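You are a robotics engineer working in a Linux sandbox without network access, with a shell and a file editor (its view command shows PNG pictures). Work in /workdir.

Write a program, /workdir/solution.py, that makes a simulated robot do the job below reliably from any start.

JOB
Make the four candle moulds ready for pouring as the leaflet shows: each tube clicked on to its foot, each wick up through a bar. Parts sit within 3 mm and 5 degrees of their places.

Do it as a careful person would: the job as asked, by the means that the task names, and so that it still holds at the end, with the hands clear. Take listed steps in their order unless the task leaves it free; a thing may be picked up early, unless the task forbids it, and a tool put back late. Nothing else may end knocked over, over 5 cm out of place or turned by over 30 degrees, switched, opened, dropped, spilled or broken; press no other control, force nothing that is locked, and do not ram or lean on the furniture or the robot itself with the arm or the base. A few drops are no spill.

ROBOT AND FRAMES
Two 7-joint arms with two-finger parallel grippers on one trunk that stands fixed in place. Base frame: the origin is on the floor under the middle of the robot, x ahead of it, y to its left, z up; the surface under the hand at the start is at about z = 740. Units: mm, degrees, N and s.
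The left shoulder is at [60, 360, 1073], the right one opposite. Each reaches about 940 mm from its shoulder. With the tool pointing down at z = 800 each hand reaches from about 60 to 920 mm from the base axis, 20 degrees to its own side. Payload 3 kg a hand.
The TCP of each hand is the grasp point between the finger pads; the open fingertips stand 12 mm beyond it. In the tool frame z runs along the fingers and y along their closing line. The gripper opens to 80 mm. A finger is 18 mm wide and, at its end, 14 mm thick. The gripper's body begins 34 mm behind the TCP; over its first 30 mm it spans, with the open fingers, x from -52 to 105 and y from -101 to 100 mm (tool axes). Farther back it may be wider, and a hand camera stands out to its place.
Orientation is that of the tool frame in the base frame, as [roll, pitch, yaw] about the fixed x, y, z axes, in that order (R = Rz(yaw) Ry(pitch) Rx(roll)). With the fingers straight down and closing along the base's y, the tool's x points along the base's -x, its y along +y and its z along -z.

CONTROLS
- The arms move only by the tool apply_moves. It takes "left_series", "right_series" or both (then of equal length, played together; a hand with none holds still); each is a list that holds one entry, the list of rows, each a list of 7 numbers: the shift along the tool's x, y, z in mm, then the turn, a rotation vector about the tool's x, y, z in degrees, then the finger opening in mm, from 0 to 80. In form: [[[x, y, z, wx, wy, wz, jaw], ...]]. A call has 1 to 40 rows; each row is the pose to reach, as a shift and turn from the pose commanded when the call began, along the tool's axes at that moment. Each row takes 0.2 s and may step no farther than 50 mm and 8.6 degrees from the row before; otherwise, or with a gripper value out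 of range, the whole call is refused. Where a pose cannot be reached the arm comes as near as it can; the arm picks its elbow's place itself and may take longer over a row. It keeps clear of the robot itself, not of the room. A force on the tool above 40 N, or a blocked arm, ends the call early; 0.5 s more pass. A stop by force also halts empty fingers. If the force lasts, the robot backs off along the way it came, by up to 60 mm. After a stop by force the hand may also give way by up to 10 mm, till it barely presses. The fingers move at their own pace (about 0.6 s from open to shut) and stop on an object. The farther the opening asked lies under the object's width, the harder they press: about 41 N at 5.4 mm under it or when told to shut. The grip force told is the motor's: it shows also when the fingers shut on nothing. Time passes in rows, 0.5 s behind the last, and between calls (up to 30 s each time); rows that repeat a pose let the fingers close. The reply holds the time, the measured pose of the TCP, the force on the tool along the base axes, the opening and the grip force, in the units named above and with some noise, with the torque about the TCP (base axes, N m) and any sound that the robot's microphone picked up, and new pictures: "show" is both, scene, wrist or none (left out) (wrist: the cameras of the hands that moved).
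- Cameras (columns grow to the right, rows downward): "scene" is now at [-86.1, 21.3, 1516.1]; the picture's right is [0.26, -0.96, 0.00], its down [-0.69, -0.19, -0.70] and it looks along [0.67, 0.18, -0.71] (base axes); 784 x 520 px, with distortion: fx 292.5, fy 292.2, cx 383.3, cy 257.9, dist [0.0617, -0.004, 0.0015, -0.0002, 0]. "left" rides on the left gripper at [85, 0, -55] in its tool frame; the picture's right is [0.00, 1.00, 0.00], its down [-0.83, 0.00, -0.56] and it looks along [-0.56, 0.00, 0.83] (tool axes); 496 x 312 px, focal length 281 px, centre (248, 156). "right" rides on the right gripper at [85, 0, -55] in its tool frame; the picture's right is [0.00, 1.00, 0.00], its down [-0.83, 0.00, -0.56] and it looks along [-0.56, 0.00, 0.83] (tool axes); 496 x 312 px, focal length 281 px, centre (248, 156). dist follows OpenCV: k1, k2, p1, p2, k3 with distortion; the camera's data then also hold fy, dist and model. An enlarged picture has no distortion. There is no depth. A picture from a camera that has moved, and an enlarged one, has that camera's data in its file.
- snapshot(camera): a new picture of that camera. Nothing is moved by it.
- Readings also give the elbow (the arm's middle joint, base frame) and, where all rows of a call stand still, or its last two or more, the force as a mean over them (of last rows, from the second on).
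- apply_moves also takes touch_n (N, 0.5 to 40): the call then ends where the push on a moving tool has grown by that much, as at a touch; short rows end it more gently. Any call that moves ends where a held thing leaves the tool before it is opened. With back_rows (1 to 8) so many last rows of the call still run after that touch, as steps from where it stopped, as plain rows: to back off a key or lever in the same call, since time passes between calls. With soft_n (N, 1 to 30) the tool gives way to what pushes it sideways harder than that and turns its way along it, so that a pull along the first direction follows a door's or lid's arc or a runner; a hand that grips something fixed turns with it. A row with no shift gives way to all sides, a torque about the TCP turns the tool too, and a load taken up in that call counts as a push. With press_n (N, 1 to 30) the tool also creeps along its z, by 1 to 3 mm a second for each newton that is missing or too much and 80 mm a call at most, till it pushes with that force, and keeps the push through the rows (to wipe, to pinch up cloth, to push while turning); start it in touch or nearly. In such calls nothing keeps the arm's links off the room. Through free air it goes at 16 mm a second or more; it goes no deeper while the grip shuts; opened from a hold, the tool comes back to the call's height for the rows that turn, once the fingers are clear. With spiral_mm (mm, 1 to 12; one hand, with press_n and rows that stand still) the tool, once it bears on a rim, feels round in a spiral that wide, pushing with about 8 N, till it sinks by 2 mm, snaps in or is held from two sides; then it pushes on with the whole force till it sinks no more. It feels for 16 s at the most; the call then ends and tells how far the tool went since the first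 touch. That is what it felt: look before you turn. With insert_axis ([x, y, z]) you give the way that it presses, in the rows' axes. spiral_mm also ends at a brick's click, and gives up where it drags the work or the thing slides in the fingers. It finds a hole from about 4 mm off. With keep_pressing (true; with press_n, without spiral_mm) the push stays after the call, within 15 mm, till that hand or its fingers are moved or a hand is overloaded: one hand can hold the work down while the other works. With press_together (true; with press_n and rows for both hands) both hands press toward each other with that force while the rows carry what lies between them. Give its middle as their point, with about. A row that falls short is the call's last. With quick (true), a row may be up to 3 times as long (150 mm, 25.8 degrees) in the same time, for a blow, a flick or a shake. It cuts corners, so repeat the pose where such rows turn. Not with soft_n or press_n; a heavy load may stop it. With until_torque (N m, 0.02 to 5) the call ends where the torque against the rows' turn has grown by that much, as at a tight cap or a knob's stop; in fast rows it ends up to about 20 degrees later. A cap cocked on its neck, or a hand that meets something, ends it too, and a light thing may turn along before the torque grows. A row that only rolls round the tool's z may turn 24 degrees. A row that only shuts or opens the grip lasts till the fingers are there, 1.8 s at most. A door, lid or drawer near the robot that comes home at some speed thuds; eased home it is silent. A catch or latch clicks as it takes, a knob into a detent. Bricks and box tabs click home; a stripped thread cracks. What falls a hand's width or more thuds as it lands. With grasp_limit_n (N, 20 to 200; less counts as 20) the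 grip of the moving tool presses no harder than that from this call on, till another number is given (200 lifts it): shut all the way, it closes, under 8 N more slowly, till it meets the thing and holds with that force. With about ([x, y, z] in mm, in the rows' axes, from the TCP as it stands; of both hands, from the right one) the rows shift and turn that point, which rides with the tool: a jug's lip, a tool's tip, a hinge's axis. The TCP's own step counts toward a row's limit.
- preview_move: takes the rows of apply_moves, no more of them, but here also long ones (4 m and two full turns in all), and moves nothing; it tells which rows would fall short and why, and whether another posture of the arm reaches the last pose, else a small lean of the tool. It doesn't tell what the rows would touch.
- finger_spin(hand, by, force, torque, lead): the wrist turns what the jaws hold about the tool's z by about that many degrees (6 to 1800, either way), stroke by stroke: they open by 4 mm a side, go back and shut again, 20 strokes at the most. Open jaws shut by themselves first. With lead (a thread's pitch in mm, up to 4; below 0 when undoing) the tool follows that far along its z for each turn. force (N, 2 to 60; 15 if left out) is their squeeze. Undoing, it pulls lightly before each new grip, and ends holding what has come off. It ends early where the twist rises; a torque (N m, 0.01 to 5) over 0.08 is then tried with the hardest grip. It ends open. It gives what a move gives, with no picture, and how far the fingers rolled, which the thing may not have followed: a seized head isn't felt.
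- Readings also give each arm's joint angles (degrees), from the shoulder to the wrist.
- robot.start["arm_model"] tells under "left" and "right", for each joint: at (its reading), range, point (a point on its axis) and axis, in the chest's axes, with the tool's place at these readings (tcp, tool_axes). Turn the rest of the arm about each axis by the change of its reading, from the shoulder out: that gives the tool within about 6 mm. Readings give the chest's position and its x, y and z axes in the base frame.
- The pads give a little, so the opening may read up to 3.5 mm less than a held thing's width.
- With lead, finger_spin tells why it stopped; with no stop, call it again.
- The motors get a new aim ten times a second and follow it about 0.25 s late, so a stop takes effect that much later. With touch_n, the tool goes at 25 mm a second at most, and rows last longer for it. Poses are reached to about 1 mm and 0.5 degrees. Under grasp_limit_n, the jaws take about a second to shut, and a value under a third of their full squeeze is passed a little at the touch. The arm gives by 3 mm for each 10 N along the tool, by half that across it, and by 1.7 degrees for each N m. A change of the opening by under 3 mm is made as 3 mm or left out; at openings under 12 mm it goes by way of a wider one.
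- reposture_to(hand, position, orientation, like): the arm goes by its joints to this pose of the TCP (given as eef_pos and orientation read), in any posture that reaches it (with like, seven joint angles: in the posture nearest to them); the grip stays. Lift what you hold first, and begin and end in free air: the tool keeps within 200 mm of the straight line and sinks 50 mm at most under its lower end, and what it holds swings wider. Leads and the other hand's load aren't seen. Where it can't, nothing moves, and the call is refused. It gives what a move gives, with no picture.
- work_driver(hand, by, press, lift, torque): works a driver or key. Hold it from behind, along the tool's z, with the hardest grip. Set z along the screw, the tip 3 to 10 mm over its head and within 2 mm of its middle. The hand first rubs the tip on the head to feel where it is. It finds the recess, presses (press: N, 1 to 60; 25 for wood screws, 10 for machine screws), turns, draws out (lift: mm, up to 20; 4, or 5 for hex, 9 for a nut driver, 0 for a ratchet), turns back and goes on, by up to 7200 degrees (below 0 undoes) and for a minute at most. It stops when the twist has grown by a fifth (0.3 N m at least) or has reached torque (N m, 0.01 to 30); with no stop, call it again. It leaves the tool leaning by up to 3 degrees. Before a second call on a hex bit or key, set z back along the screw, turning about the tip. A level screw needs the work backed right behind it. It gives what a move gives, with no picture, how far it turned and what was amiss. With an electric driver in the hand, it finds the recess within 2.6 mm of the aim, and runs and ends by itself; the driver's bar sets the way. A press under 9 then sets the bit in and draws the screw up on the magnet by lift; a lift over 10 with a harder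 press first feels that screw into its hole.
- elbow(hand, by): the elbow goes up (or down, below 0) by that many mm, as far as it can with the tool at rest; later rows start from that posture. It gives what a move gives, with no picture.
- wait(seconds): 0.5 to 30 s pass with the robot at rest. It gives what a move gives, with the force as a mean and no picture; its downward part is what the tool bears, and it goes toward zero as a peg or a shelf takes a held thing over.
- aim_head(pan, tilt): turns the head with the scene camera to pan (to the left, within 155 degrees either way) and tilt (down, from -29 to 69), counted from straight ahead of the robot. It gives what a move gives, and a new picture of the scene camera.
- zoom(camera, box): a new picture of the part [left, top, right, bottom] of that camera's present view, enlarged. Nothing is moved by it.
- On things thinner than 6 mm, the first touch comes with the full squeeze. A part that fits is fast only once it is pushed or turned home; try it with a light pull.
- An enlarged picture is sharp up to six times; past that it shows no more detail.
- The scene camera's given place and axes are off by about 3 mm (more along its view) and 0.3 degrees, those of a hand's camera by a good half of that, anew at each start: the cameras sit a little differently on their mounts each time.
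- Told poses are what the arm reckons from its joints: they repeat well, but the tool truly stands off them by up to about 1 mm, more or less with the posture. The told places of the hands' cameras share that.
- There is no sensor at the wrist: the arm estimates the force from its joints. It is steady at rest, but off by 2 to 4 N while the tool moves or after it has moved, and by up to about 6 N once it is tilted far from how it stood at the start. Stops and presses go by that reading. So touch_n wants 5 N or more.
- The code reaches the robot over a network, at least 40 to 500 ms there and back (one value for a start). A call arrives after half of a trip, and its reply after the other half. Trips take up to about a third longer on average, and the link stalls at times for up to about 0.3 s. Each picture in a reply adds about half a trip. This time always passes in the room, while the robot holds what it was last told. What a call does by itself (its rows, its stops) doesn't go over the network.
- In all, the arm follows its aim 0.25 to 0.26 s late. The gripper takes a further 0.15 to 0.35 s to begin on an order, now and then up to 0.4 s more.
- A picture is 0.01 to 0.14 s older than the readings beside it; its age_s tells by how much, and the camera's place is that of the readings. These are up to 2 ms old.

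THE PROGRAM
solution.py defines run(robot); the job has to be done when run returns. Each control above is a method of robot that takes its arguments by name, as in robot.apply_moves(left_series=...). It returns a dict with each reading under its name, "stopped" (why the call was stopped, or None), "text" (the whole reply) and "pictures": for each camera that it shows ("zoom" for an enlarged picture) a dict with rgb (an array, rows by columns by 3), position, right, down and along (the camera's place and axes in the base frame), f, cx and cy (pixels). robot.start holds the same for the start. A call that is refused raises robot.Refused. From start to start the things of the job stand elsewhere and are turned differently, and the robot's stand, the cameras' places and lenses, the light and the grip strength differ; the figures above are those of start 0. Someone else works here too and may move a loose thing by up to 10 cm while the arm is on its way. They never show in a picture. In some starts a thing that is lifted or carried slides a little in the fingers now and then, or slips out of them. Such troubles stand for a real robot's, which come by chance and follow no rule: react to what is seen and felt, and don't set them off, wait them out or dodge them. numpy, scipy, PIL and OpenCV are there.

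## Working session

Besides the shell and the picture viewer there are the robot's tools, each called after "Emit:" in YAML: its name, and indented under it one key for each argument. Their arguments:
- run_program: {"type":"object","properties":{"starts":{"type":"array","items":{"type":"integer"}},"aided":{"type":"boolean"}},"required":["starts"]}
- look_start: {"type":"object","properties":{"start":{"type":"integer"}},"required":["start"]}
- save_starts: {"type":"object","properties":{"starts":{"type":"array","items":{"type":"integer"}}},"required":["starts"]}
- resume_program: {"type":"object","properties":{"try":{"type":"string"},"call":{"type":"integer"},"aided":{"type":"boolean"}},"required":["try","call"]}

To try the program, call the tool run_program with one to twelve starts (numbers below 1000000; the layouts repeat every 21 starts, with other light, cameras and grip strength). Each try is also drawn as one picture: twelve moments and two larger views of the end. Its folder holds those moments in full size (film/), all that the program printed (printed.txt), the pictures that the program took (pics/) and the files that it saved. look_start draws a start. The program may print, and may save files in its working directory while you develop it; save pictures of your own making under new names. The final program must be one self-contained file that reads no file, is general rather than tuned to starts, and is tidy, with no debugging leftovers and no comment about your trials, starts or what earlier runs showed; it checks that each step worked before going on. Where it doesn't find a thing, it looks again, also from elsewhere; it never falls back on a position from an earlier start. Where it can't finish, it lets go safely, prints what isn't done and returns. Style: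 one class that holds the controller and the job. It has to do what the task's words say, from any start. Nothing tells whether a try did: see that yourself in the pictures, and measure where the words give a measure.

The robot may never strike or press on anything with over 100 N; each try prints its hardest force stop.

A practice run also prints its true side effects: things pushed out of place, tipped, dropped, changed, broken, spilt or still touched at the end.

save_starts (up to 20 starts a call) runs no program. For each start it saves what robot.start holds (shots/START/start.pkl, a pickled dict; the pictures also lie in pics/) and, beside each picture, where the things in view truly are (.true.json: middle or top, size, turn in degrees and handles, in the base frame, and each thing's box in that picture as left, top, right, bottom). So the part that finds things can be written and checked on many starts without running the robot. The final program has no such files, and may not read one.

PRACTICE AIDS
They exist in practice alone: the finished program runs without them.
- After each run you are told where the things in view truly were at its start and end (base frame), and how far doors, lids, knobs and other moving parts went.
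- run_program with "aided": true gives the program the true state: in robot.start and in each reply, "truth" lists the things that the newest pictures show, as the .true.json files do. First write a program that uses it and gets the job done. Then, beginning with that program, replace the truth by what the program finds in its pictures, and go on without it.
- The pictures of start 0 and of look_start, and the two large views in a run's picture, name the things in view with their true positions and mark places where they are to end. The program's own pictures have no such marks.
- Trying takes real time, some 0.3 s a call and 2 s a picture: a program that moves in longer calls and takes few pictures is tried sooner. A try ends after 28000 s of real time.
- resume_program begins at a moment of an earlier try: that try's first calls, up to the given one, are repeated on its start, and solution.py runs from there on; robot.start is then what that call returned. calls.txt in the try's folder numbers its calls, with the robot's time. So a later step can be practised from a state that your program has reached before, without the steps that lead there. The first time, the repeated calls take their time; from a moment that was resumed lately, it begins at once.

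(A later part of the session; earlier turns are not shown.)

```bash
cd /workdir && cat src/c_vision.py
```

```text
# ---------------------------------------------------------------------------- pictures

SHOULDERS = {"left": np.array([60.0, 360, 1073]), "right": np.array([60.0, -360, 1073])}
TABLE_FRONT = 280
GAMMA = 1.7
BORDER = 70  # cells by which a shape may be slid across a picture


def make_view(picture, correction=np.eye(4), covers=()):
    """A picture with its camera; covers are the (shape, pose) pairs that may hide things."""
    camera = shift(picture["position"])
    axes = np.column_stack([picture["right"], picture["down"], picture["along"]])
    camera[:3, :3] = Rotation.from_matrix(axes).as_matrix()
    logs = np.log(cv2.GaussianBlur(picture["rgb"].astype(np.float32), (0, 0), 0.8) + 30)
    tones = cv2.transform(logs, np.array([[0.33, 0.34, 0.33], [1.2, -1.2, 0], [0, 0.7, -0.7]]))
    grain = length(tones[::4, 2::4][:, :tones.shape[1] // 4]
                   - tones[::4, ::4][:, :tones.shape[1] // 4]) / 2
    return Record(camera=camera @ correction, f=picture["f"], tones=tones, covers=list(covers),
                  centre=np.array([picture["cx"], picture["cy"]]), maps={},
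                  size=np.array(tones.shape[1::-1]), taken=np.zeros(tones.shape[:2], np.uint8),
                  faint=max(0.012, 1.6 * np.median(grain[grain > 0])))


def stitch(tiles):
    """One picture out of enlargements taken from the same place."""
    f = np.mean([t["f"] for t in tiles])
    spans = [(np.array([(0, 0), t["rgb"].shape[1::-1]]) - (t["cx"], t["cy"])) / t["f"] * f
             for t in tiles]
    low = np.min(spans, (0, 1))
    size = tuple((np.max(spans, (0, 1)) - low).astype(int))
    rgb, total = np.zeros((*size[::-1], 3), np.uint8), np.zeros(size[::-1], np.float32)
    for tile, span in zip(tiles, spans):
        warp = np.column_stack([np.eye(2) * f / tile["f"], span[0] - low])
        inward = [np.minimum(np.arange(n) - a, b - np.arange(n))
                  for n, a, b in zip(size, *(span - low))]
        across, down = (np.exp(np.clip(d, -30, 20) / 4 + 5).astype(np.float32) for d in inward)
        weight = np.outer(down, across)
        laid = cv2.warpAffine(tile["rgb"], warp, size, borderMode=cv2.BORDER_REPLICATE)
        rgb = cv2.blendLinear(rgb, laid, total, weight)
        total += weight
    return dict(tiles[0], rgb=rgb, f=f, cx=-low[0], cy=-low[1])


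def project(view, points):
    local = (points - view.camera[:3, 3]) @ view.camera[:3, :3]
    return view.centre + view.f * local[..., :2] / np.maximum(local[..., 2:], 1.0)


def on_level(view, pixel, z):
    """Where the line of sight through a pixel meets the height z."""
    ray = view.camera[:3, :3] @ [*(pixel - view.centre) / view.f, 1]
    return view.camera[:3, 3] + ray * (z - view.camera[2, 3]) / ray[2]


def pixels_per_mm(view, point):
    return view.f / max((point - view.camera[:3, 3]) @ view.camera[:3, 2], 60.0)


def tones_at(view, pixels):
    pixels = pixels.astype(np.float32)
    return cv2.remap(view.tones, pixels[..., 0], pixels[..., 1], cv2.INTER_LINEAR,
                     borderMode=cv2.BORDER_REPLICATE)


def hidden(points, eye, covers):
    """Which of the points lie behind one of the covers, seen from the eye."""
    result = np.zeros(len(points), bool)
    sights = unit(points - eye)
    for shape, pose in covers:
        middle = pose[:3, 3] - eye
        near = np.flatnonzero(middle @ middle - (sights @ middle) ** 2 < shape.radius ** 2)
        if not len(near):
            continue
        starts = (points[near] - pose[:3, 3]) @ pose[:3, :3]
        rays = -middle @ pose[:3, :3] - starts
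        for hull in shape.hulls:
            rate = rays @ hull[:, :3].T + 1e-9
            meet = (hull[:, 3] - 0.3 - starts @ hull[:, :3].T) / rate
            result[near] |= (np.where(rate < 0, meet, 0).max(1, initial=0)
                             < np.where(rate > 0, meet, 1).min(1, initial=1))
    return result


def seen_edges(shape, pose, view, covers=None):
    """The shape's edge points that show: places, pixels, picture normals and their share."""
    eye = view.camera[:3, 3]
    edges = shape.edges
    to_eye = (eye - pose[:3, 3]) @ pose[:3, :3] - edges[:, :3]
    first, second = (np.einsum("ij,ij->i", to_eye, edges[:, i:i + 3]) > 0 for i in (6, 9))
    if shape.kind == "tube":  # its far mouth may show through the near one
        exits = edges[:, :3] - to_eye * 2 * edges[:, 2:3] / (to_eye[:, 2:] + 1e-9)
        walls = shape.hulls[0][:-2]
        first |= np.all([ends @ walls[:, :3].T < walls[:, 3] - 1.8
                         for ends in (exits, edges[:, :3])], (0, 2))
    edges = edges[np.where(edges[:, 12] > 0, first != second, first | second)]
    points = carry(pose, edges[:, :3])
    pixels = project(view, points)
    along = project(view, carry(pose, edges[:, :3] + edges[:, 3:6])) - pixels
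    keep = length(along) > 0.25 * pixels_per_mm(view, pose[:3, 3])
    if len(shape.hulls) > 1:
        keep &= ~hidden(points, eye, [(shape, pose)])
    facing = max(keep.sum(), 1)
    keep &= np.all((pixels > 3) & (pixels < view.size - 4), 1)
    keep[keep] = ~hidden(points[keep], eye, view.covers if covers is None else covers)
    return points[keep], pixels[keep], unit(along[keep]) @ [[0, 1], [-1, 0]], keep.sum() / facing


def edge_peaks(view, pixels, normals, reach):
    """Offsets and strengths (0 to 1) of the picture's edges across each edge point."""
    steps = np.arange(-reach - 2, reach + 3)
    line = pixels[:, None] + steps[:, None] * normals[:, None]
    side = 1.5 * (normals @ [[0, 1], [-1, 0]])[:, None]
    before, middle, after = (tones_at(view, line + k * side) for k in (-1, 0, 1))
    profile = (before + middle + after) / 3
    slope = length(profile[:, 2:] - profile[:, :-2]) / 2
    plain = slope * np.exp(GAMMA * (profile[:, 1:-1, 0] - 5))  # undoes the logarithm
    left, peak, right = plain[:, :-2], plain[:, 1:-1], plain[:, 2:]
    clean = np.maximum(slope[:, 1:-1] - length(after - before)[:, 2:-2] / 2, 0) ** 2
    strength = clean / (clean + view.faint ** 2) * ((peak >= left) & (peak > right))
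    fine = (right - left) / np.maximum(2 * (2 * peak - left - right), 1e-6)
    return steps[2:-2] + np.clip(fine, -0.5, 0.5), strength


def directions(normals):
    """Sorts picture normals into twelve directions."""
    return np.round(np.arctan2(normals[:, 1], normals[:, 0]) * 12 / np.pi).astype(int) % 12


def balance(normals):
    """Weights that sum to one and keep edges of one direction from outvoting the rest."""
    index = directions(normals)
    count = np.bincount(index, minlength=12) / len(index)
    weights = (count[index] + 0.6 * (count[index - 1] + count[index - 11]) + 0.03) ** -0.6
    return weights / weights.sum()


def account_for(shape, pose, view):
    """Notes that the thing hides what is behind it, and that its edges are no other's."""
    for pixel in seen_edges(shape, pose, view)[1]:
        radius = int(np.clip(shape.radius / 35, 2, 8) * pixels_per_mm(view, pose[:3, 3]) + 0.5)
        cv2.circle(view.taken, tuple(pixel.round().astype(int).tolist()), radius, 1, -1)
    if shape is not BOARD:
        view.covers.append((shape, pose))


def support(shape, pose, views, enough=0.6):
    """How well the views bear the shape's edges out (0 to 1), if enough of them show."""
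    scores, shares = [0.0], [1e-6]
    for view in views:
        points, pixels, normals, share = seen_edges(shape, pose, view)
        if len(points) > 10:
            slack = max(0.9, 0.25 * pixels_per_mm(view, points.mean(0)))
            offset, strength = edge_peaks(view, pixels, normals, int(2 * slack) + 1)
            borne = (strength * np.exp(-0.5 * (offset / slack) ** 2)).max(1)
            taken = view.taken[pixels[:, 1].astype(int), pixels[:, 0].astype(int)] > 0
            scores.append(np.where(taken, np.minimum(borne, 0.4), borne) @ balance(normals))
            shares.append(share)
    return np.average(scores, weights=shares) * min(1, sum(shares) / enough) ** 0.5


def fit(shape, pose, views, doubt, expected=None, slacks=(1.5, 0.8, 0.4, 0.2), enough=0.6):
    """Draws the pose on to the edges of the views; returns its support and the pose.

    doubt: how far the pose may lie from the expected one, in mm and degrees about x, y, z.
    """
    expected = pose if expected is None else expected
    stiffness = np.diag(1 / np.square(np.asarray(doubt, float)))
    for slack in slacks:
        sets = []
        for view in views:
            points, pixels, normals, _ = seen_edges(shape, pose, view)
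            if len(points) < 6:
                continue
            arms = np.radians(points - pose[:3, 3])
            motions = [X, Y, Z, np.cross(X, arms), np.cross(Y, arms), np.cross(Z, arms)]
            rates = np.column_stack([np.sum((project(view, points + m) - pixels) * normals, 1)
                                     for m in motions])
            sigma = max(0.7, slack * pixels_per_mm(view, points.mean(0)))
            sets.append((rates, sigma, *edge_peaks(view, pixels, normals, int(3 * sigma) + 2)))
        drift = np.r_[pose[:3, 3] - expected[:3, 3], rotation_vector(pose @ inv(expected))]
        step = np.zeros(6)
        for _ in range(6):
            matrix, pull = stiffness.copy(), -stiffness @ drift
            for rates, sigma, offset, strength in sets:
                weight = strength * np.exp(-0.5 * ((offset - (rates @ step)[:, None]) / sigma) ** 2)
                weight /= (weight.sum(1, keepdims=True) + 0.3) * 2 * sigma ** 2
                matrix += rates.T @ (rates * weight.sum(1, keepdims=True))
                pull += rates.T @ (weight * offset).sum(1)
            step = np.linalg.solve(matrix, pull)
        if shape.sides == ROUND:
            step[3:] -= pose[:3, 2] * (pose[:3, 2] @ step[3:])
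        pose = shift(step[:3]) @ turned(pose, step[3:])
    return support(shape, pose, views, enough), pose


def edge_maps(view, cell):
    """How strongly an edge of each of twelve directions shows in cells of that many pixels."""
    if cell not in view.maps:
        dx, dy = (cv2.Sobel(view.tones, cv2.CV_32F, *order, scale=1 / 8)
                  for order in ((1, 0), (0, 1)))
        xx, xy, yy = (np.einsum("ijk,ijk->ij", a, b) for a, b in ((dx, dx), (dx, dy), (dy, dy)))
        power = np.hypot(xx - yy, 2 * xy)
        strength = power / (power + np.float32(1.5 * view.faint) ** 2)
        heading = np.arctan2(2 * xy, xx - yy)
        layers = []
        for k in range(12):
            layer = strength * np.clip(3.5 * np.cos(heading - k * np.pi / 6) - 2.4, 0, 1)
            layer = cv2.dilate(layer, np.ones((cell | 1, cell | 1), np.uint8))
            layers.append(cv2.GaussianBlur(layer, (0, 0), 0.4 * cell)[::cell, ::cell].copy())
        layers = np.array(layers) - 0.5 * np.mean(layers, 0)
        view.maps[cell] = np.pad(layers, ((0, 0), (BORDER, BORDER + 1), (BORDER, BORDER + 1)))
    return view.maps[cell]


def best_first(pairs):
    return sorted(pairs, key=lambda pair: -pair[0])


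def slide(shape, poses, view, reach, grain=1.5, peaks=1, covers=None):
    """Slides each pose across the view by up to `reach` mm; (score, pose) pairs, best first."""
    scale = pixels_per_mm(view, np.mean([pose[:3, 3] for pose in poses], 0))
    cell = min((2, 3, 4, 6, 9, 14), key=lambda size: abs(size - grain * scale))
    span = min(int(reach * scale / cell) + 1, BORDER)
    maps = edge_maps(view, cell)[:, BORDER - span:, BORDER - span:]
    windows = np.lib.stride_tricks.sliding_window_view(maps, (2 * span + 1,) * 2, (1, 2))
    found = []
    for pose in poses:
        _, pixels, normals, share = seen_edges(shape, pose, view, covers)
        if len(pixels) < 12:
            continue
        pixels, normals = (a[::len(a) // 130 + 1] for a in (pixels, normals))
        column, row = np.round(pixels / cell).astype(int).T
        weights = np.float32(balance(normals) * min(1, share / 0.6) ** 0.5)
        scores = np.tensordot(weights, windows[directions(normals), row, column], 1)
        for _ in range(peaks):
            down, right = np.unravel_index(scores.argmax(), scores.shape)
            step = view.camera[:3, :2] @ (right - span, down - span) * cell
            found.append((scores.max(), shift(step / pixels_per_mm(view, pose[:3, 3])) @ pose))
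            cv2.circle(scores, (int(right), int(down)), 8, -1.0, -1)
    return best_first(found)


def track(shape, pose, view, reach, doubt):
    """Finds a thing again near its pose, however little of it shows; support and pose."""
    starts = [pose] + [start for _, start in slide(shape, [pose], view, reach)]
    return best_first(fit(shape, start, [view], doubt, pose if reach < 20 else start,
                          (3, 1.5, 0.8, 0.4, 0.2)[2 * (reach < 20):], 0.05) for start in starts)[0]


def is_gone(shape, pose, view):
    """Whether a thing should show at this pose but doesn't."""
    return (seen_edges(shape, pose, view)[3] > 0.6
            and track(shape, pose, view, 8, (5, 5, 2, 2, 2, 2))[0] < 0.3)


def level(shape, pose):
    """The pose without its tilt, if it nearly stands or lies flat."""
    up = pose[:3, 2]
    if abs(up[2]) > np.cos(np.radians(3.5)):
        return turned(pose, swing(up, Z * np.sign(up[2])))
    if abs(up[2]) < np.sin(np.radians(2.5)) and shape.kind == "tube":
        return turned(pose, swing(up, up * (1, 1, 0)))
    return pose


def settle(shape, pose, views):
    """The fine fit of a loose thing; support and pose."""
    score, pose = fit(shape, pose, views, (4, 4, 4, 6, 6, 6), slacks=(0.8, 0.4, 0.2))
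    flat = level(shape, pose)
    if flat is pose:
        return score, pose
    return fit(shape, flat, views, (4, 4, 4, 0.01, 0.01, 6), slacks=(0.4, 0.2))


def identify(shape, pose, view, table):
    """Finds a loose thing in a close view, given its rough pose; support and pose."""
    up = pose[:3, 2]
    flat = turned(pose, swing(up, Z * np.sign(up[2]))) if abs(up[2]) > 0.6 else pose
    stances = [pose] + [turned(flat, twist)
                        for twist in [*ring(6, 11, 0), *np.outer((0, -16, -8, 8, 16), Z)]]
    if shape.kind == "bar":
        stances += [flat @ turn(X * a) for a in (-40, -25, 25, 40, 90)]
    floors = [table, table + 8, max(bottom(shape, pose), table + 11)]
    best = 0.0, pose
    for reach in (30, 6):
        pixel = project(view, best[1][:3, 3])
        guesses = [shift(on_level(view, pixel, floor + stance[2, 3] - bottom(shape, stance))
                         - stance[:3, 3]) @ stance for stance in stances for floor in floors]
        fits = [fit(shape, start, [view], (6, 6, 6, 10, 10, 10), slacks=slacks)
                for _, start in slide(shape, guesses, view, reach, 1.2)[:4]
                for slacks in ((2.5, 1.5, 0.8, 0.4), (1, 0.7, 0.4))]
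        best = best_first([best] + [(score, found) for score, found in fits
                                    if bottom(shape, found) > table - 3
                                    and looks_right(shape, found, view)])[0]
    return settle(shape, best[1], [view]) if best[0] else best


def in_hand(shape, held, tool, view):
    """Finds a thing between the pads, along which it may have slid; support and pose in the tool."""
    back = inv(tool)
    view = Record(**{**vars(view), "camera": back @ view.camera,
                     "covers": [(cover, back @ pose) for cover, pose in view.covers]})
    doubt = (3, 0.3, 3, 0.3, 5, 0.3)
    still = fit(shape, held, [view], doubt, slacks=(0.8, 0.4, 0.2), enough=0.15)
    slid = [fit(shape, shift(0, 0, dz) @ turn(Y * a) @ held, [view], doubt,
                slacks=(3, 1.5, 0.8, 0.4, 0.2), enough=0.15) for dz in (0, 5) for a in (-8, 0, 8)]
    best = best_first(slid)[0]
    return best if best[0] > still[0] + 0.04 else still


def looks_right(shape, pose, view):
    """Whether the colours inside the outline suit this kind of thing."""
    points = carry(pose, 0.75 * shape.cloud[::len(shape.cloud) // 80 + 1])
    pixels = project(view, points[~hidden(points, view.camera[:3, 3], view.covers)])
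    pixels = pixels[np.all((pixels > 0) & (pixels < view.size), 1)]
    if len(pixels) < 0.2 * len(points):
        return False
    light, red, _ = tones_at(view, pixels[None])[0].T
    teal = np.mean(red < -0.25)
    if shape.kind != "bar":
        return teal > 0.6 if shape.kind == "foot" else teal < 0.5 or shape.kind == "wick"
    around = project(view, carry(pose, ring(ROUND, 22, 0, stretch=24)))
    light_around, red_around, _ = tones_at(view, around[None])[0].T
    return (np.quantile(light, 0.7) < np.quantile(light_around, 0.7)
            and np.median(red) > np.quantile(red_around, 0.35) + 0.04)


def overlap(shape, pose, other_shape, other_pose):
    """Whether two things would lie well inside each other."""
    if length(pose[:3, 3] - other_pose[:3, 3]) > shape.radius + other_shape.radius:
        return False
    for a, b, relative in ((shape, other_shape, inv(other_pose) @ pose),
                           (other_shape, shape, inv(pose) @ other_pose)):
        points = carry(relative, 0.8 * a.cloud[::len(a.cloud) // 200 + 1])
        inside = np.any([(points @ h[:, :3].T < h[:, 3] + 2).all(1) for h in b.hulls], 0)
        if inside.mean() > 0.2:
            return True
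    return False


def stands_out(shape, spot, view, reach):
    """Whether anything shows near the spot that could be such a thing."""
    pixel, half = project(view, spot), (reach + 10) * pixels_per_mm(view, spot)
    (left, top), (right, bottom) = np.clip([pixel - half, pixel + half], 0, None).astype(int)
    patch = view.tones[top:bottom:2, left:right:2]
    if shape.kind == "foot":
        return np.sum(patch[..., 1] < -0.25) > 60
    sharp = np.abs(patch[1:, 1:, 0] - patch[:-1, :-1, 0]) > 0.12
    return np.sum(sharp & (view.taken[top:bottom:2, left:right:2][1:, 1:] == 0)) > 15


def sweep(shape, rests, view, spots, floor, keep):
    """Seeks a shape that rests near any of the spots; (support, pose) pairs, best first.

    floor tells the height of the surface at a place.
    """
    large = shape.radius > 100
    reach, grain = (110, 5) if large else (55, 2)
    spots = [spot for spot in spots if large or stands_out(shape, spot, view, reach)]
    found = []
    for (resting, period), spot in product(rests, spots):
        arm = length(carry(resting, shape.corners)[:, :2]).max()
        count = int(np.ceil(np.radians(period) * arm / grain / 2.2))
        level = floor(spot)
        place = shift(*on_level(view, project(view, spot), level + resting[2, 3])[:2], level)
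        poses = [place @ turn(Z * period * (k / count - 0.5)) @ resting for k in range(count)]
        for score, pose in slide(shape, poses, view, reach, grain, 3, [])[:3]:
            for _ in range(2):
                height = floor(pose[:3, 3]) + resting[2, 3]
                pose[:3, 3] = on_level(view, project(view, pose[:3, 3]), height)
            found.append((score, pose))
    chosen = []
    for _, pose in best_first(found):
        if len(chosen) < keep and in_workspace(pose[:3, 3], shape.radius) and not any(
                length(pose[:3, 3] - other[:3, 3]) < 6 and angle(pose[:3, 2], other[:3, 2]) < 20
                and (angle(pose[:3, 0], other[:3, 0]) < 20 or not large) for other in chosen
        ) and looks_right(shape, pose, view):
            chosen.append(pose)
    doubt, slacks = ((20, 20, 1, 0.3, 0.3, 5), (8, 4, 2, 1, 0.5)) if large else (
        (8, 8, 1.5, 5, 5, 6), (2.5, 1.5, 0.8, 0.5))
    return best_first(fit(shape, pose, [view], doubt, slacks=slacks) for pose in chosen)


def in_workspace(point, margin):
    return point[0] > TABLE_FRONT and min(
        length(point[:2] - shoulder[:2]) for shoulder in SHOULDERS.values()) < 920 + margin


def spots_in(view, level, step):
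    """Places at that height whose surroundings together fill the view."""
    spots, row = [], 0.0
    while row < view.size[1]:
        pitch = step * pixels_per_mm(view, on_level(view, (view.size[0] / 2, row), level))
        pitch = np.clip(pitch, 20, view.size[1] / 2)
        spots += [on_level(view, (column, row + pitch / 2), level)
                  for column in np.arange(pitch / 2, view.size[0], pitch)]
        row += pitch
    return [spot for spot in spots if in_workspace(spot, step)]
```

```bash
cd /workdir && cat src/d_plan.py
```

```text
# ---------------------------------------------------------------------------- planning

DOWN = turn(Y * 180)
FINGER_BOXES = 3  # the first rows of hand_boxes


def make_arm(start, name):
    """An arm's joints in the base frame, and what the program keeps track of for it."""
    model = {key: np.array(value, float) for key, value in start["arm_model"][name].items()}
    chest, tool = shift(start["chest position"]), shift(model["tcp"])
    chest[:3, :3], tool[:3, :3] = np.transpose(start["chest axes"]), model["tool_axes"].T
    return Record(name=name, side=1 if name == "left" else -1, at=model["at"],
                  limits=model["range"].T, points=carry(chest, model["point"]),
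                  axes=model["axis"] @ chest[:3, :3].T, home=chest @ tool,
                  opening=80.0, load=None, lens=np.eye(4))


def poses_along(stations, step):
    """Poses on straight lines through the stations, in steps that the arm accepts."""
    poses = []
    for a, b in zip(stations, stations[1:]):
        count = int(np.ceil(np.max(np.divide(apart(a, b), (step, 6)))))
        way, twist = (b - a)[:3, 3], rotation_vector(b @ inv(a))
        poses += [shift(k * way) @ turned(a, k * twist) for k in np.linspace(0, 1, count + 1)[1:]]
    return poses


def linkage(arm, joints):
    """Points on the joints' axes, those axes and the tool's pose, for rows of joint angles."""
    frame, step = np.eye(4), np.tile(np.eye(4), (len(joints), 1, 1))
    points, axes = [], []
    for change, point, axis in zip((joints - arm.at).T, arm.points, arm.axes):
        step[:, :3, :3] = Rotation.from_rotvec(np.outer(change, axis), degrees=True).as_matrix()
        step[:, :3, 3] = point - step[:, :3, :3] @ point
        frame = frame @ step
        points.append(frame[:, :3, :3] @ point + frame[:, :3, 3])
        axes.append(frame[:, :3, :3] @ axis)
    return np.stack(points, 1), np.stack(axes, 1), frame @ arm.home


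def postures(arm, tools):
    """How awkward each tool pose is (inf if it is out of reach), and its joint angles."""
    strain, angles = np.full(len(tools), np.inf), np.zeros((len(tools), 7))
    lean = swing(-Z, tools[:, :3, 2])
    across = Rotation.from_rotvec(-lean, degrees=True).apply(tools[:, :3, 1])
    wrist = tools[:, :3, 3] - 207 * tools[:, :3, 2] - arm.points[0]
    bearing = np.degrees(np.arctan2(wrist[:, 1], wrist[:, 0]))
    roll = arm.side * (np.degrees(np.arctan2(-across[:, 0], across[:, 1])) - bearing)
    near = (length(lean) < 85) & (length(wrist) < 808)
    if not near.any():
        return strain, angles
    goals, joints = tools[near], np.tile([0.0, 30, 0, 95, 0, 55, 0], (near.sum(), 1))
    joints[:, 0], joints[:, 6] = -arm.side * bearing[near], (roll[near] + 225) % 360 - 225
    easy = arm.limits + [[25], [-25]]
    easy[:, 2] = 0  # the elbow stays up unless another joint nears its end
    for damping in np.geomspace(0.02, 1e-5, 16):
        points, axes, tool = linkage(arm, joints)
        error = np.hstack([np.degrees(goals[:, :3, 3] - tool[:, :3, 3]) / 300,
                           rotation_vector(goals @ inv(tool))])
        rates = np.dstack([np.cross(axes, tool[:, None, :3, 3] - points) / 300, axes])
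        relief = (np.clip(joints, *easy) - joints) * (1, 1, 0.1, 1, 1, 1, 1.5)
        step = np.linalg.solve(rates @ rates.transpose(0, 2, 1) + damping * np.eye(7),
                               rates @ error[..., None] + damping * relief[..., None])[..., 0]
        joints += step / np.maximum(1, length(step) / 30)[:, None]
    slack = np.minimum(joints - arm.limits[0], arm.limits[1] - joints).min(1)
    spare = 719 - length(points[:, 4] - arm.points[0])
    cost = ((length(lean[near]) / 45) ** 2 + (joints[:, 6] / 250) ** 2 + (joints[:, 2] / 40) ** 2
            + 3 * np.maximum(1 - slack / 30, 0) + 3 * np.maximum(1 - spare / 40, 0) ** 2
            + np.maximum(1 - joints[:, 5] / 15, 0))
    strain[near] = np.where((length(error) < 0.2) & (slack > 8) & (spare > 3), cost, np.inf)
    angles[near] = joints
    return strain, angles


def wrist_balls(arm, joints):
    """Middles of balls that enclose the wrist and the forearm, for rows of joint angles."""
    points, axes, _ = linkage(arm, joints)
    forearm, cheek = 130 * unit(points[:, 3] - points[:, 4]), 65 * axes[:, 5]
    return points[:, 4:5] + np.stack([cheek, -cheek, forearm + cheek, forearm - cheek], 1)


def hand_boxes(opening):
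    """Lowest and highest corners of boxes round one half of the hand, in the tool's axes."""
    y = opening / 2
    return np.array([[(-9, y, 3), (9, y + 15, 12)], [(-10, y, -9), (10, y + 20, 3)],
                     [(-11, y, -34), (11, y + 27, -9)], [(-21, 0, -58), (21, 103, -34)],
                     [(-32, 0, -105), (32, 103, -58)], [(-53, 0, -85), (-20, 18, -44)],
                     [(73, 0, -84), (100, 15, -47)], [(100, 0, -84), (110, 15, -55)],
                     [(20, 0, -115), (100, 12, -75)], [(-50, 0, -290), (50, 50, -105)]])


def lowest_point(tool, opening, load):
    """The height down to which the hand and its load (points in the tool's axes) reach."""
    return min(box_floors(tool, hand_boxes(opening), Z).min(), carry(tool, load)[:, 2].min())


def box_floors(tool, boxes, up):
    """How far each of the hand's boxes, or its mirror image, reaches against a direction."""
    x, y, z = up @ tool[:3, :3]
    return (boxes * (x, -abs(y), z)).min(1).sum(1) + up @ tool[:3, 3]


def clearance(tool, opening, balls, room):
    """The gap between the arm and the room; the fingertips alone may come close from above."""
    boxes = hand_boxes(opening)
    floors = box_floors(tool, boxes, Z)
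    tips = floors[:FINGER_BOXES].min() - 0.5
    if tips < room.table:
        return 0.0
    points = room.points[room.points[:, 2] > min(tips, floors[FINGER_BOXES:].min() - 25)]
    local = (points - tool[:3, 3]) @ tool[:3, :3]
    local[:, 1] = np.abs(local[:, 1])
    near = np.all((local > (-78, -1, -300)) & (local < (135, 128, 37)), 1)
    outside = np.maximum(boxes[:, 0] - local[near, None], local[near, None] - boxes[:, 1])
    gaps = length(np.maximum(outside, 0))
    gaps[points[near, 2] < tips, :FINGER_BOXES] = np.inf
    high = points[points[:, 2] > balls[:, 2].min() - 95]
    return min(gaps.min(initial=25), floors[FINGER_BOXES:].min() - room.table,
               box_floors(tool, boxes, room.wall[:3]).min() - room.wall[3],
               length(high[:, None] - balls).min(initial=95) - 70,
               balls[:, 2].min() - 70 - room.table)


def best_holds(arm, shape, grips, pose, room):
    """For each grip of a shape at this pose: the lowest cost, and the tool pose that has it."""
    tools = pose @ np.array(shape.twins) @ np.array([g.tool for g in grips])[:, None]
    strain, joints = postures(arm, tools.reshape(-1, 4, 4))
    strain = strain.reshape(tools.shape[:2])
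    balls = wrist_balls(arm, joints).reshape(*strain.shape, -1, 3)
    costs, chosen = np.full(len(tools), np.inf), tools[:, 0].copy()
    for i, hold in enumerate(grips):
        for k in np.argsort(strain[i]):
            tool, gap, cost = tools[i, k], np.inf, strain[i, k]
            for way in (0 * Z, -25 * tool[:3, 2], 25 * Z, -55 * tool[:3, 2], 55 * Z,
                        -90 * tool[:3, 2], 110 * Z):
                if cost < costs[i]:
                    gap = min(gap, clearance(shift(way) @ tool, hold.opening, balls[i, k] + way,
                                             room))
                    cost = strain[i, k] + max(14 / gap - 1, 0) if gap > 2 else np.inf
            if cost < costs[i]:
                costs[i], chosen[i] = cost, tool
    return costs, chosen


def cheapest(arms, grips, first, second):
    """The best move between two places, given each arm's best holds at both."""
    costs = np.array([a[0] + b[0] + [g.cost for g in grips] for a, b in zip(first, second)])
    side, index = np.unravel_index(costs.argmin(), costs.shape)
    return Record(cost=costs.min(), arm=arms[side], grip=grips[index], seat=None,
                  pick=first[side][1][index], place=second[side][1][index])


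def gaps_along(arm, tools, room, joints=None):
    """The clearance at each tool pose; none where it is out of reach."""
    strain, joints = postures(arm, np.array(tools)) if joints is None else (joints[:, 0], joints)
    return np.array([clearance(tool, arm.opening, balls, room) for tool, balls
                     in zip(tools, wrist_balls(arm, joints))]) * np.isfinite(strain)


def routes(arm, start, goal, load, room):
    """Yields clear ways over everything loose: stations up, joints to swing to, stations down."""
    for extra, pull in product((0, 15, 35, 70, 130), (0, 80, 180)):
        legs = []
        for end in (start, goal):
            rise = room.top + 22 + extra - lowest_point(end, arm.opening, load)
            top = shift(Z * max(rise, 0)) @ end
            inward = np.r_[arm.points[0, :2] - end[:2, 3], 0]
            legs.append([end, top, shift(unit(inward) * pull * (length(inward) > 600)) @ top])
        strain, (first, last) = postures(arm, np.array([leg[2] for leg in legs]))
        joints = np.linspace(first, last, 4 + int(abs(last - first).max() / 5))
        swept = linkage(arm, joints)[2]
        if (np.isfinite(strain).all() and gaps_along(arm, swept, room, joints).min() > 14
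                and min(lowest_point(tool, arm.opening, load) for tool in swept) > room.top + 14
                and all(gaps_along(arm, [leg[2]] + poses_along(leg, 30), room).min() > 1
                        for leg in legs)):
            yield legs[0], last, legs[1][::-1]
```

```bash
cd /workdir && cat src/e_job.py
```

```text
# ---------------------------------------------------------------------------- the job

PARKED = {"left": shift(250, 780, 1050) @ turn(Z * 60) @ DOWN,
          "right": shift(380, -600, 1050) @ turn(Z * -40) @ DOWN}
SEEN = 0.42      # the least support for a thing to count as seen
MAX_TRIES = 6    # for each part


class MouldAssembler:
    """Controls the robot and does the job. A step that goes wrong raises RuntimeError."""

    def __init__(self, robot):
        self.robot, self.state = robot, dict(robot.start)
        self.arms = [make_arm(robot.start, name) for name in ("left", "right")]
        self.table, self.head_offset = 740.0, np.zeros(3)
        self.seats = make_seats()
        shapes = [BASE, LEAFLET, BOARD, BOARD] + sorted(
            (seat.shape for seat in self.seats), key=lambda shape: shape.kind != "tube")
        self.things = [Record(shape=shape, pose=None, seat=None) for shape in shapes]
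        self.base, self.leaflet = self.things[:2]
        self.mistaken = []  # shapes and places that a closer look did not bear out

    # ------------------------------------------------------------------------ moving

    def tool(self, arm):
        pose = shift(self.state[f"{arm.name}_eef_pos"])
        pose[:3, :3] = Rotation.from_euler("xyz", self.state[f"{arm.name}_orientation"],
                                           degrees=True).as_matrix()
        return pose

    def gap(self, arm):
        return self.state[f"{arm.name}_finger_gap"]

    def play(self, arm, poses, **options):
        """Runs the tool through the poses; returns why it was stopped, if it was."""
        for first in range(0, len(poses), 40):
            steps = inv(self.tool(arm)) @ np.array(poses[first:first + 40])
            rows = np.column_stack([steps[:, :3, 3], rotation_vector(steps),
                                    np.full(len(steps), arm.opening)])
            self.state.update(self.robot.apply_moves(**{f"{arm.name}_series": [rows.tolist()]},
                                                     **options))
            if self.state["stopped"]:
                return self.state["stopped"]
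        return None

    def line(self, arm, *stations, step=25.0, **options):
        poses = poses_along([self.tool(arm), *stations], step)
        return self.play(arm, poses + [stations[-1]], **options)

    def go(self, arm, *stations, step=25.0):
        """A move along straight lines that has to arrive."""
        self.line(arm, *stations, step=step)
        self.check_arrival(arm, stations[-1])

    def travel(self, arm, goal):
        """Goes to the goal clear of everything known, with the other arm out of the way."""
        if goal is not PARKED[arm.name]:
            self.park([other for other in self.arms if other is not arm])
        start, room = self.tool(arm), self.room(arm.load)
        joints = np.array(self.state[f"{arm.name}_joint angles"])
        if apart(start, goal)[0] < 120 and abs(postures(arm, goal[None])[1] - joints).max() < 35:
            gaps = gaps_along(arm, [start] + poses_along([start, goal], 15), room)
            if gaps.min() > max(2, 0.7 * min(gaps[0], gaps[-1])) and not arm.load:
                return self.go(arm, goal)
        load = carry(arm.held, arm.load.shape.corners) if arm.load else [12 * Z]
        for up, aim, down in routes(arm, start, goal, load, room):
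            if apart(self.tool(arm), up[-1])[0] > 1:
                self.go(arm, *up[1:], step=35)
            angles = Rotation.from_matrix(down[0][:3, :3]).as_euler("xyz", degrees=True)
            try:
                self.state.update(self.robot.reposture_to(
                    hand=arm.name, position=down[0][:3, 3].tolist(), orientation=angles.tolist(),
                    like=aim.tolist()))
            except self.robot.Refused:
                continue
            self.check_arrival(arm, down[0])
            return self.go(arm, *down[1:], step=35)
        raise RuntimeError(f"the {arm.name} arm has no clear way")

    def check_arrival(self, arm, goal):
        if self.state["stopped"] or max(apart(self.tool(arm), goal)) > 4:
            why = self.state["stopped"] or "out of reach"
            raise RuntimeError(f"the {arm.name} arm did not arrive ({why})")

    def park(self, arms):
        for arm in arms:
            if max(apart(self.tool(arm), PARKED[arm.name])) > 10:
                self.travel(arm, PARKED[arm.name])

    def set_fingers(self, arm, opening):
        arm.opening = float(opening)
        self.play(arm, [self.tool(arm)] * 2)

    def known(self, but=None):
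        return [thing for thing in self.things if thing.pose is not None and thing is not but]

    def room(self, but):
        """What an arm has to keep clear of."""
        things = self.known(but)
        clouds = [carry(thing.pose, thing.shape.cloud) for thing in things]
        wall = 1090.0
        if self.leaflet.pose is not None:
            wall = carry(self.leaflet.pose, LEAFLET.corners)[:, 0].max() + 60
        top = max([cloud[:, 2].max() for cloud, thing in zip(clouds, things)
                   if thing is not self.leaflet] + [self.table + 122])
        return Record(points=np.vstack(clouds + [np.zeros((0, 3))]), table=self.table, top=top,
                      wall=np.r_[-X, -wall])

    # ------------------------------------------------------------------------ seeing

    def enlarged(self, camera, box):
        return self.robot.zoom(camera=camera, box=[int(v) for v in box])["pictures"]["zoom"]

    def calibrate(self, arm):
        """Finds how the hand's camera sits on its mount, from the look of the open fingers."""
        arm.eye = make_view(self.robot.start["pictures"][arm.name])
        arm.eye.camera = inv(self.tool(arm)) @ arm.eye.camera
        if self.gap(arm) < 79:
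            self.set_fingers(arm, 80)
        views = [make_view(self.enlarged(arm.name, (left, 220, left + 146, 312)))
                 for left in (30, 320)]
        for view in views:
            view.camera, view.faint = arm.eye.camera, 0.04
        starts = [slide(FINGER_EDGES, [shift(-0.8 * k, 0, 0.6 * k)], view, 4, 0.3)[0][1]
                  for k in (-2, 0, 2) for view in views]
        score, pose = best_first(fit(FINGER_EDGES, start, views, (2, 2, 2, 0.05, 0.05, 0.05),
                                     np.eye(4), (0.8, 0.4, 0.2, 0.1)) for start in starts)[0]
        if score > 0.55:
            arm.lens = inv(arm.eye.camera) @ inv(pose) @ arm.eye.camera

    def fingers(self, arm):
        return [(FINGER, self.tool(arm) @ shift(0, side * (self.gap(arm) / 2 + 7.5), -10))
                for side in (1, -1)]

    def close_up(self, arm, points, margin):
        """An enlarged picture of the hand's camera that takes in the points."""
        local = carry(inv(self.tool(arm)), points)
        border = margin * pixels_per_mm(arm.eye, local.mean(0))
        pixels, size = project(arm.eye, local), arm.eye.size
        low, high = np.clip([pixels.min(0) - border, pixels.max(0) + border], 0, size)
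        span = size * max(*(high - low) / size, 1 / 5)
        corner = np.clip((low + high - span) / 2, 0, size - span)
        view = make_view(self.enlarged(arm.name, [*corner, *corner + span]), arm.lens)
        view.fingers = self.fingers(arm)
        return view

    def focus(self, view, thing):
        """Lets all other things hide this one in the view."""
        view.covers = view.fingers + [(other.shape, other.pose) for other in self.known(thing)
                                      if other.shape is not BOARD]
        return view

    def mosaic(self, camera, low, high, size, columns):
        """Enlargements of a part of a camera's picture, joined."""
        span = size * (high[0] - low[0] + 10 * (columns - 1)) / columns / size[0]
        low = np.minimum(low, size - span)
        rows = int(np.ceil((high[1] - low[1] - 10) / (span[1] - 10)))
        lefts, tops = (np.linspace(low[i], max(high[i] - span[i], low[i]), count)
                       for i, count in enumerate((columns, rows)))
        return stitch([self.enlarged(camera, (*corner, *corner + span))
                       for corner in product(lefts, tops)])

    def head_view(self, pan=8):
        self.park(self.arms)
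        whole = make_view(self.robot.aim_head(pan=pan, tilt=45)["pictures"]["scene"])
        area = list(product((310, 1050), (-560, 900), (self.table, self.table + 200)))
        pixels = project(whole, carry(turn(Z * (pan - 8)), area))
        low, high = np.clip([pixels.min(0), pixels.max(0)], 0, whole.size)
        view = make_view(self.mosaic("scene", low, high, whole.size, 3))
        view.camera[:3, 3] += self.head_offset
        return view

    def hover_over(self, place):
        """Holds the nearer hand's camera high over a place, looking down; returns its arm."""
        arm = min(self.arms, key=lambda a: length(place[:2] - a.points[0, :2]))
        away = np.r_[place[:2] - arm.points[0, :2], 0]
        camera = shift(*arm.points[0, :2], self.table + 320) @ shift(
            unit(away) * np.clip(length(away), 450, 830))
        camera[:3, :3] = np.column_stack([np.cross(unit(away), Z), -unit(away), -Z])
        arm.opening = 80.0
        self.travel(arm, camera @ inv(arm.eye.camera))
        return arm

    def view_from_above(self, place):
        arm = self.hover_over(place)
        picture = self.mosaic(arm.name, np.zeros(2), arm.eye.size - (0, 6), arm.eye.size, 2)
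        return make_view(picture, arm.lens, self.fingers(arm))

    def floor(self, place):
        """The height of what a thing at this place would lie on."""
        heights = [self.table]
        for thing in self.known(self.leaflet):
            extent = thing.shape.corners.max(0)
            if thing.shape.radius > 100 and all(abs(carry(inv(thing.pose), place))[:2] < extent[:2]):
                heights.append(self.table + 2 * extent[2])
        return max(heights)

    def take_stock(self, view, things):
        """Finds those of the things in the view whose place is unknown or has changed."""
        hands = list(view.covers)
        for thing in self.known():
            view.covers = hands + [(t.shape, t.pose) for t in self.known(thing)
                                   if t.shape is not BOARD]
            if thing.shape.kind not in ("board", "leaflet") and is_gone(thing.shape, thing.pose, view):
                self.forget(thing)
        view.covers = hands
        for thing in self.known():
            account_for(thing.shape, thing.pose, view)
        for usual, shape in product((True, False), {id(t.shape): t.shape for t in things}.values()):
            missing = [thing for thing in things if thing.shape is shape and thing.pose is None]
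            rests, large = shape.rests if usual else shape.odd_rests, shape.radius > 100
            if not (missing and rests):
                continue
            spots = spots_in(view, self.table + rests[0][0][2, 3], 200 if large else 100)
            floor = (lambda place: self.table) if large else self.floor
            for score, pose in sweep(shape, rests, view, spots, floor, 6 + 4 * len(missing)):
                if missing and score > SEEN and self.is_free(shape, pose):
                    self.note(missing.pop(0), pose)
                    account_for(shape, pose, view)

    def is_free(self, shape, pose):
        """Whether a thing could be at this pose, for all that is known."""
        return not any(overlap(shape, pose, thing.shape, thing.pose) for thing in self.known()
                       if (thing.shape is BOARD) == (shape is BOARD)) and not any(
            other is shape and length(pose[:3, 3] - place) < 25 for other, place in self.mistaken)

    def note(self, thing, pose):
        """Sets a thing's pose; what sits in the base goes along with it."""
        thing.pose = pose
        if thing.seat:
            thing.seated = inv(self.base.pose) @ pose
        for part in self.things if thing is self.base else ():
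            if part.seat:
                part.pose = pose @ part.seated

    def forget(self, thing):
        thing.pose = thing.seat = None
        for part in self.things if thing is self.base else ():
            if part.seat:
                part.pose = None

    def first_survey(self):
        """Finds the base, measures it and the table from close by, then finds the rest."""
        for pan in (8, 40, -25):
            view = self.head_view(pan)
            self.take_stock(view, [self.base, self.leaflet])
            if self.base.pose is not None:
                break
        else:
            raise RuntimeError("the base is not in sight")
        from_afar = self.base.pose[:3, 3]
        above = self.view_from_above(from_afar)
        score, pose = track(BASE, self.base.pose, above, 110, (10, 10, 10, 0.05, 0.05, 3))
        if score > SEEN and length(pose[:3, 3] - from_afar) < 25:
            self.base.pose, self.table = level(BASE, pose), pose[2, 3] - 12
            self.head_offset = pose[:3, 3] - from_afar
        view.camera[:3, 3] += self.head_offset
        view.covers, view.taken[:], self.leaflet.pose = [], 0, None
        self.take_stock(view, self.things)

    def loose(self, shape):
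        return [thing for thing in self.known() if thing.shape is shape and not thing.seat]

    def search(self, shape):
        """Looks for a loose part of this shape with the head, then from above with the hands."""
        self.take_stock(self.head_view(), self.things)
        for place in ((820, -200), (820, 130), (820, 500), (520, 620), (520, 130), (520, -330),
                      (760, -620)):
            if self.loose(shape):
                return
            self.take_stock(self.view_from_above(np.array(place)), self.things)
        if not self.loose(shape):
            self.mistaken = []
            raise RuntimeError("it is nowhere to be seen")

    # ------------------------------------------------------------------------ handling

    def free_spots(self, thing):
        """Places on the bare table, well clear of everything, those between the arms first."""
        points = self.room(thing).points[::3, :2]
        spots = [np.array(spot) for spot in product(range(400, 660, 40), range(-400, 440, 40))]
        rated = best_first((min(length(points - spot).min(), 120) - length(spot - (520, 0)) / 8, spot)
                           for spot in spots)
        chosen = []
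        for _, spot in rated:
            if len(chosen) < 3 and all(length(spot - other) > 100 for other in chosen):
                chosen.append(spot)
        return [shift(*spot, self.table) for spot in chosen]

    def plan(self, thing, seat):
        """The next move of a thing: to its seat, or to a spot from where it can get there."""
        shape, room = thing.shape, self.room(thing)

        def holds(pose, grips=shape.grips):
            return [best_holds(arm, shape, grips, pose, room) for arm in self.arms]

        here, there = holds(thing.pose), holds(self.base.pose @ seat.pose)
        move = cheapest(self.arms, shape.grips, here, there)
        move.seat = seat
        for spot in self.free_spots(thing) if move.cost > 4.5 else ():
            for yaw in (0, 45, 90)[:1 if shape.sides == ROUND else 3]:
                between = holds(spot @ turn(Z * yaw) @ shape.rests[0][0])
                relay = cheapest(self.arms, shape.grips, here, between)
                relay.cost += cheapest(self.arms, shape.grips, between, there).cost + 2.5
                move = min(move, relay, key=lambda option: option.cost)
            if np.isfinite(move.cost):
                break
        if not np.isfinite(move.cost):
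            raise RuntimeError("no grip reaches it")
        return move

    def approach(self, thing, seat):
        """Looks at a thing from ever closer until two pictures agree; returns the move for it."""
        views = []
        for _ in range(5):
            move, expected = self.plan(thing, seat), thing.pose
            arm = move.arm
            arm.opening = move.grip.opening
            self.travel(arm, move.pick @ shift(0, 0, -45 if views else -95))
            view = self.close_up(arm, carry(expected, thing.shape.corners), 8 if views else 22)
            self.focus(view, thing)
            if views:
                pose = settle(thing.shape, expected, [views[-1], view])[1]
                if support(thing.shape, pose, [view]) > SEEN and max(apart(pose, expected)) < 4:
                    thing.pose, move.pick = pose, pose @ inv(expected) @ move.pick
                    return move
            score, pose = identify(thing.shape, expected, view)
            if score > SEEN:
                thing.pose, views = pose, [view]
                continue
            self.forget(thing)
            self.take_stock(self.view_from_above(expected[:3, 3]), [thing])
            if thing.pose is None:
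                self.mistaken.append((thing.shape, expected[:3, 3]))
                raise RuntimeError("it is not where it was seen")
            views = []
        raise RuntimeError("the pictures of it do not agree")

    def pick(self, thing, move):
        arm, above = move.arm, self.tool(move.arm)
        self.go(arm, move.pick @ shift(0, 0, -32))
        self.line(arm, move.pick, step=4, touch_n=12)
        if apart(self.tool(arm), move.pick)[0] > 3.5:
            self.line(arm, above)
            raise RuntimeError("something is in the way of the fingers")
        self.set_fingers(arm, 0)
        if not move.grip.least < self.gap(arm) < move.grip.width + 2.5:
            self.set_fingers(arm, move.grip.opening)
            self.line(arm, above)
            raise RuntimeError("the fingers did not close on it")
        arm.load, arm.grip, arm.held = thing, move.grip, inv(self.tool(arm)) @ thing.pose
        arm.held[1, 3] = (inv(move.pick) @ thing.pose)[1, 3]
        self.go(arm, shift(12 * Z) @ self.tool(arm), step=4)

    def release(self, arm):
        """Opens the fingers a little and lifts them off the thing."""
        thing, arm.load = arm.load, None
        thing.pose = self.tool(arm) @ arm.held
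        self.set_fingers(arm, arm.grip.opening)
        self.go(arm, shift(60 * Z) @ self.tool(arm), step=12)

    def sight(self, arm, goal):
        """Measures how the part sits in the fingers; returns the picture, which shows its goal."""
        thing, tool = arm.load, self.tool(arm)
        corners = carry(goal, thing.shape.corners)
        foot = corners[:, 2] < corners[:, 2].min() + 12
        held = carry(tool @ arm.held, thing.shape.corners[foot | (thing.shape.kind != "wick")])
        view = self.close_up(arm, np.vstack([held, corners[foot]]), 14)
        score, arm.held = in_hand(thing.shape, arm.held, tool, self.focus(view, thing))
        thing.pose = tool @ arm.held
        if score < SEEN:
            raise RuntimeError("it does not sit in the fingers as it should")
        return view

    def lower(self, arm, goal, force):
        """Lowers the held thing till it bears with that force; returns its height over the goal."""
        tool = goal @ inv(arm.held)
        give = -0.15 * (force + 8) * (Z + tool[2, 2] * tool[:3, 2])
        self.line(arm, tool, shift(give) @ tool, step=1.5, touch_n=force)
        return (self.tool(arm) @ arm.held - goal)[2, 3]

    def line_up(self, arm, goal):
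        """Brings the held thing exactly to a pose in free air."""
        for _ in range(4):
            if max(apart(self.tool(arm) @ arm.held, goal)) > 0.25:
                self.go(arm, goal @ inv(arm.held), step=15)

    def part_in(self, seat):
        return next((thing for thing in self.things if thing.seat is seat), None)

    def seat(self, arm, seat, goal):
        """Lines the held part up over its seat and puts it in."""
        thing, local = arm.load, inv(self.base.pose) @ goal
        kind = thing.shape.kind
        self.travel(arm, shift((seat.entry + 20) * Z) @ goal @ inv(arm.held)
                    @ shift(0, 32 * (kind == "bar"), 0))
        for close in (False, True):
            view = self.sight(arm, shift(seat.lead * Z * (kind == "bar")) @ goal)
            score, pose = track(BASE, self.base.pose, self.focus(view, self.base), 6,
                                (2, 2, 0.05, 0.01, 0.01, 0.1))
            if score > SEEN:
                self.note(self.base, level(BASE, pose))
            goal = self.base.pose @ local
            if kind == "bar" and not close:
                wick = self.part_in(seat.wick)
                score, pose = track(wick.shape, wick.pose, self.focus(view, wick), 3,
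                                    (1, 1, 0.01, 0.01, 0.01, 0.01))
                offset = (pose - goal)[:3, 3] * (1, 1, 0)
            elif kind != "bar":
                offset = 0 * Z
            self.line_up(arm, shift((seat.lead + 5) * Z + offset) @ goal)
        print("  rest", self.lower(arm, shift(offset) @ goal, 7))
        if kind == "tube":
            print("  rest", self.lower(arm, goal, 30))
        self.release(arm)
        view = self.close_up(arm, carry(goal, thing.shape.corners), 10)
        score, pose = fit(thing.shape, goal, [self.focus(view, thing)], (2, 2, 2, 3, 3, 3))
        thing.seat = seat
        self.note(thing, goal)

    def set_down(self, arm, goal):
        """Puts the held thing on the table."""
        self.travel(arm, shift(20 * Z) @ goal @ inv(arm.held))
        self.sight(arm, goal)
        self.go(arm, shift(8 * Z) @ goal @ inv(arm.held))
        self.line(arm, shift(-2 * Z) @ goal @ inv(arm.held), step=1.5, touch_n=6)
        self.release(arm)

    # ------------------------------------------------------------------------ the job

    def fill(self, seat):
        """Brings a part to the seat, by way of the table where it needs another grip."""
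        if not self.loose(seat.shape):
            self.search(seat.shape)
        place = (self.base.pose @ seat.pose)[:3, 3]
        thing = min(self.loose(seat.shape), key=lambda t: length(t.pose[:3, 3] - place))
        for _ in range(4):
            move = self.approach(thing, seat)
            goal = move.place @ inv(move.pick) @ thing.pose
            self.pick(thing, move)
            if move.seat:
                return self.seat(move.arm, seat, goal)
            self.set_down(move.arm, goal)
        raise RuntimeError("no grip takes it to its place")

    def run(self):
        for arm in self.arms:
            self.calibrate(arm)
        self.first_survey()
        for seat in self.seats:
            try:
                self.fill(seat)
            except RuntimeError as trouble:
                print(f"{seat.name}: {trouble}")
                if any(arm.load for arm in self.arms):
                    return
        self.park(self.arms)


def run(robot):
    MouldAssembler(robot).run()
```

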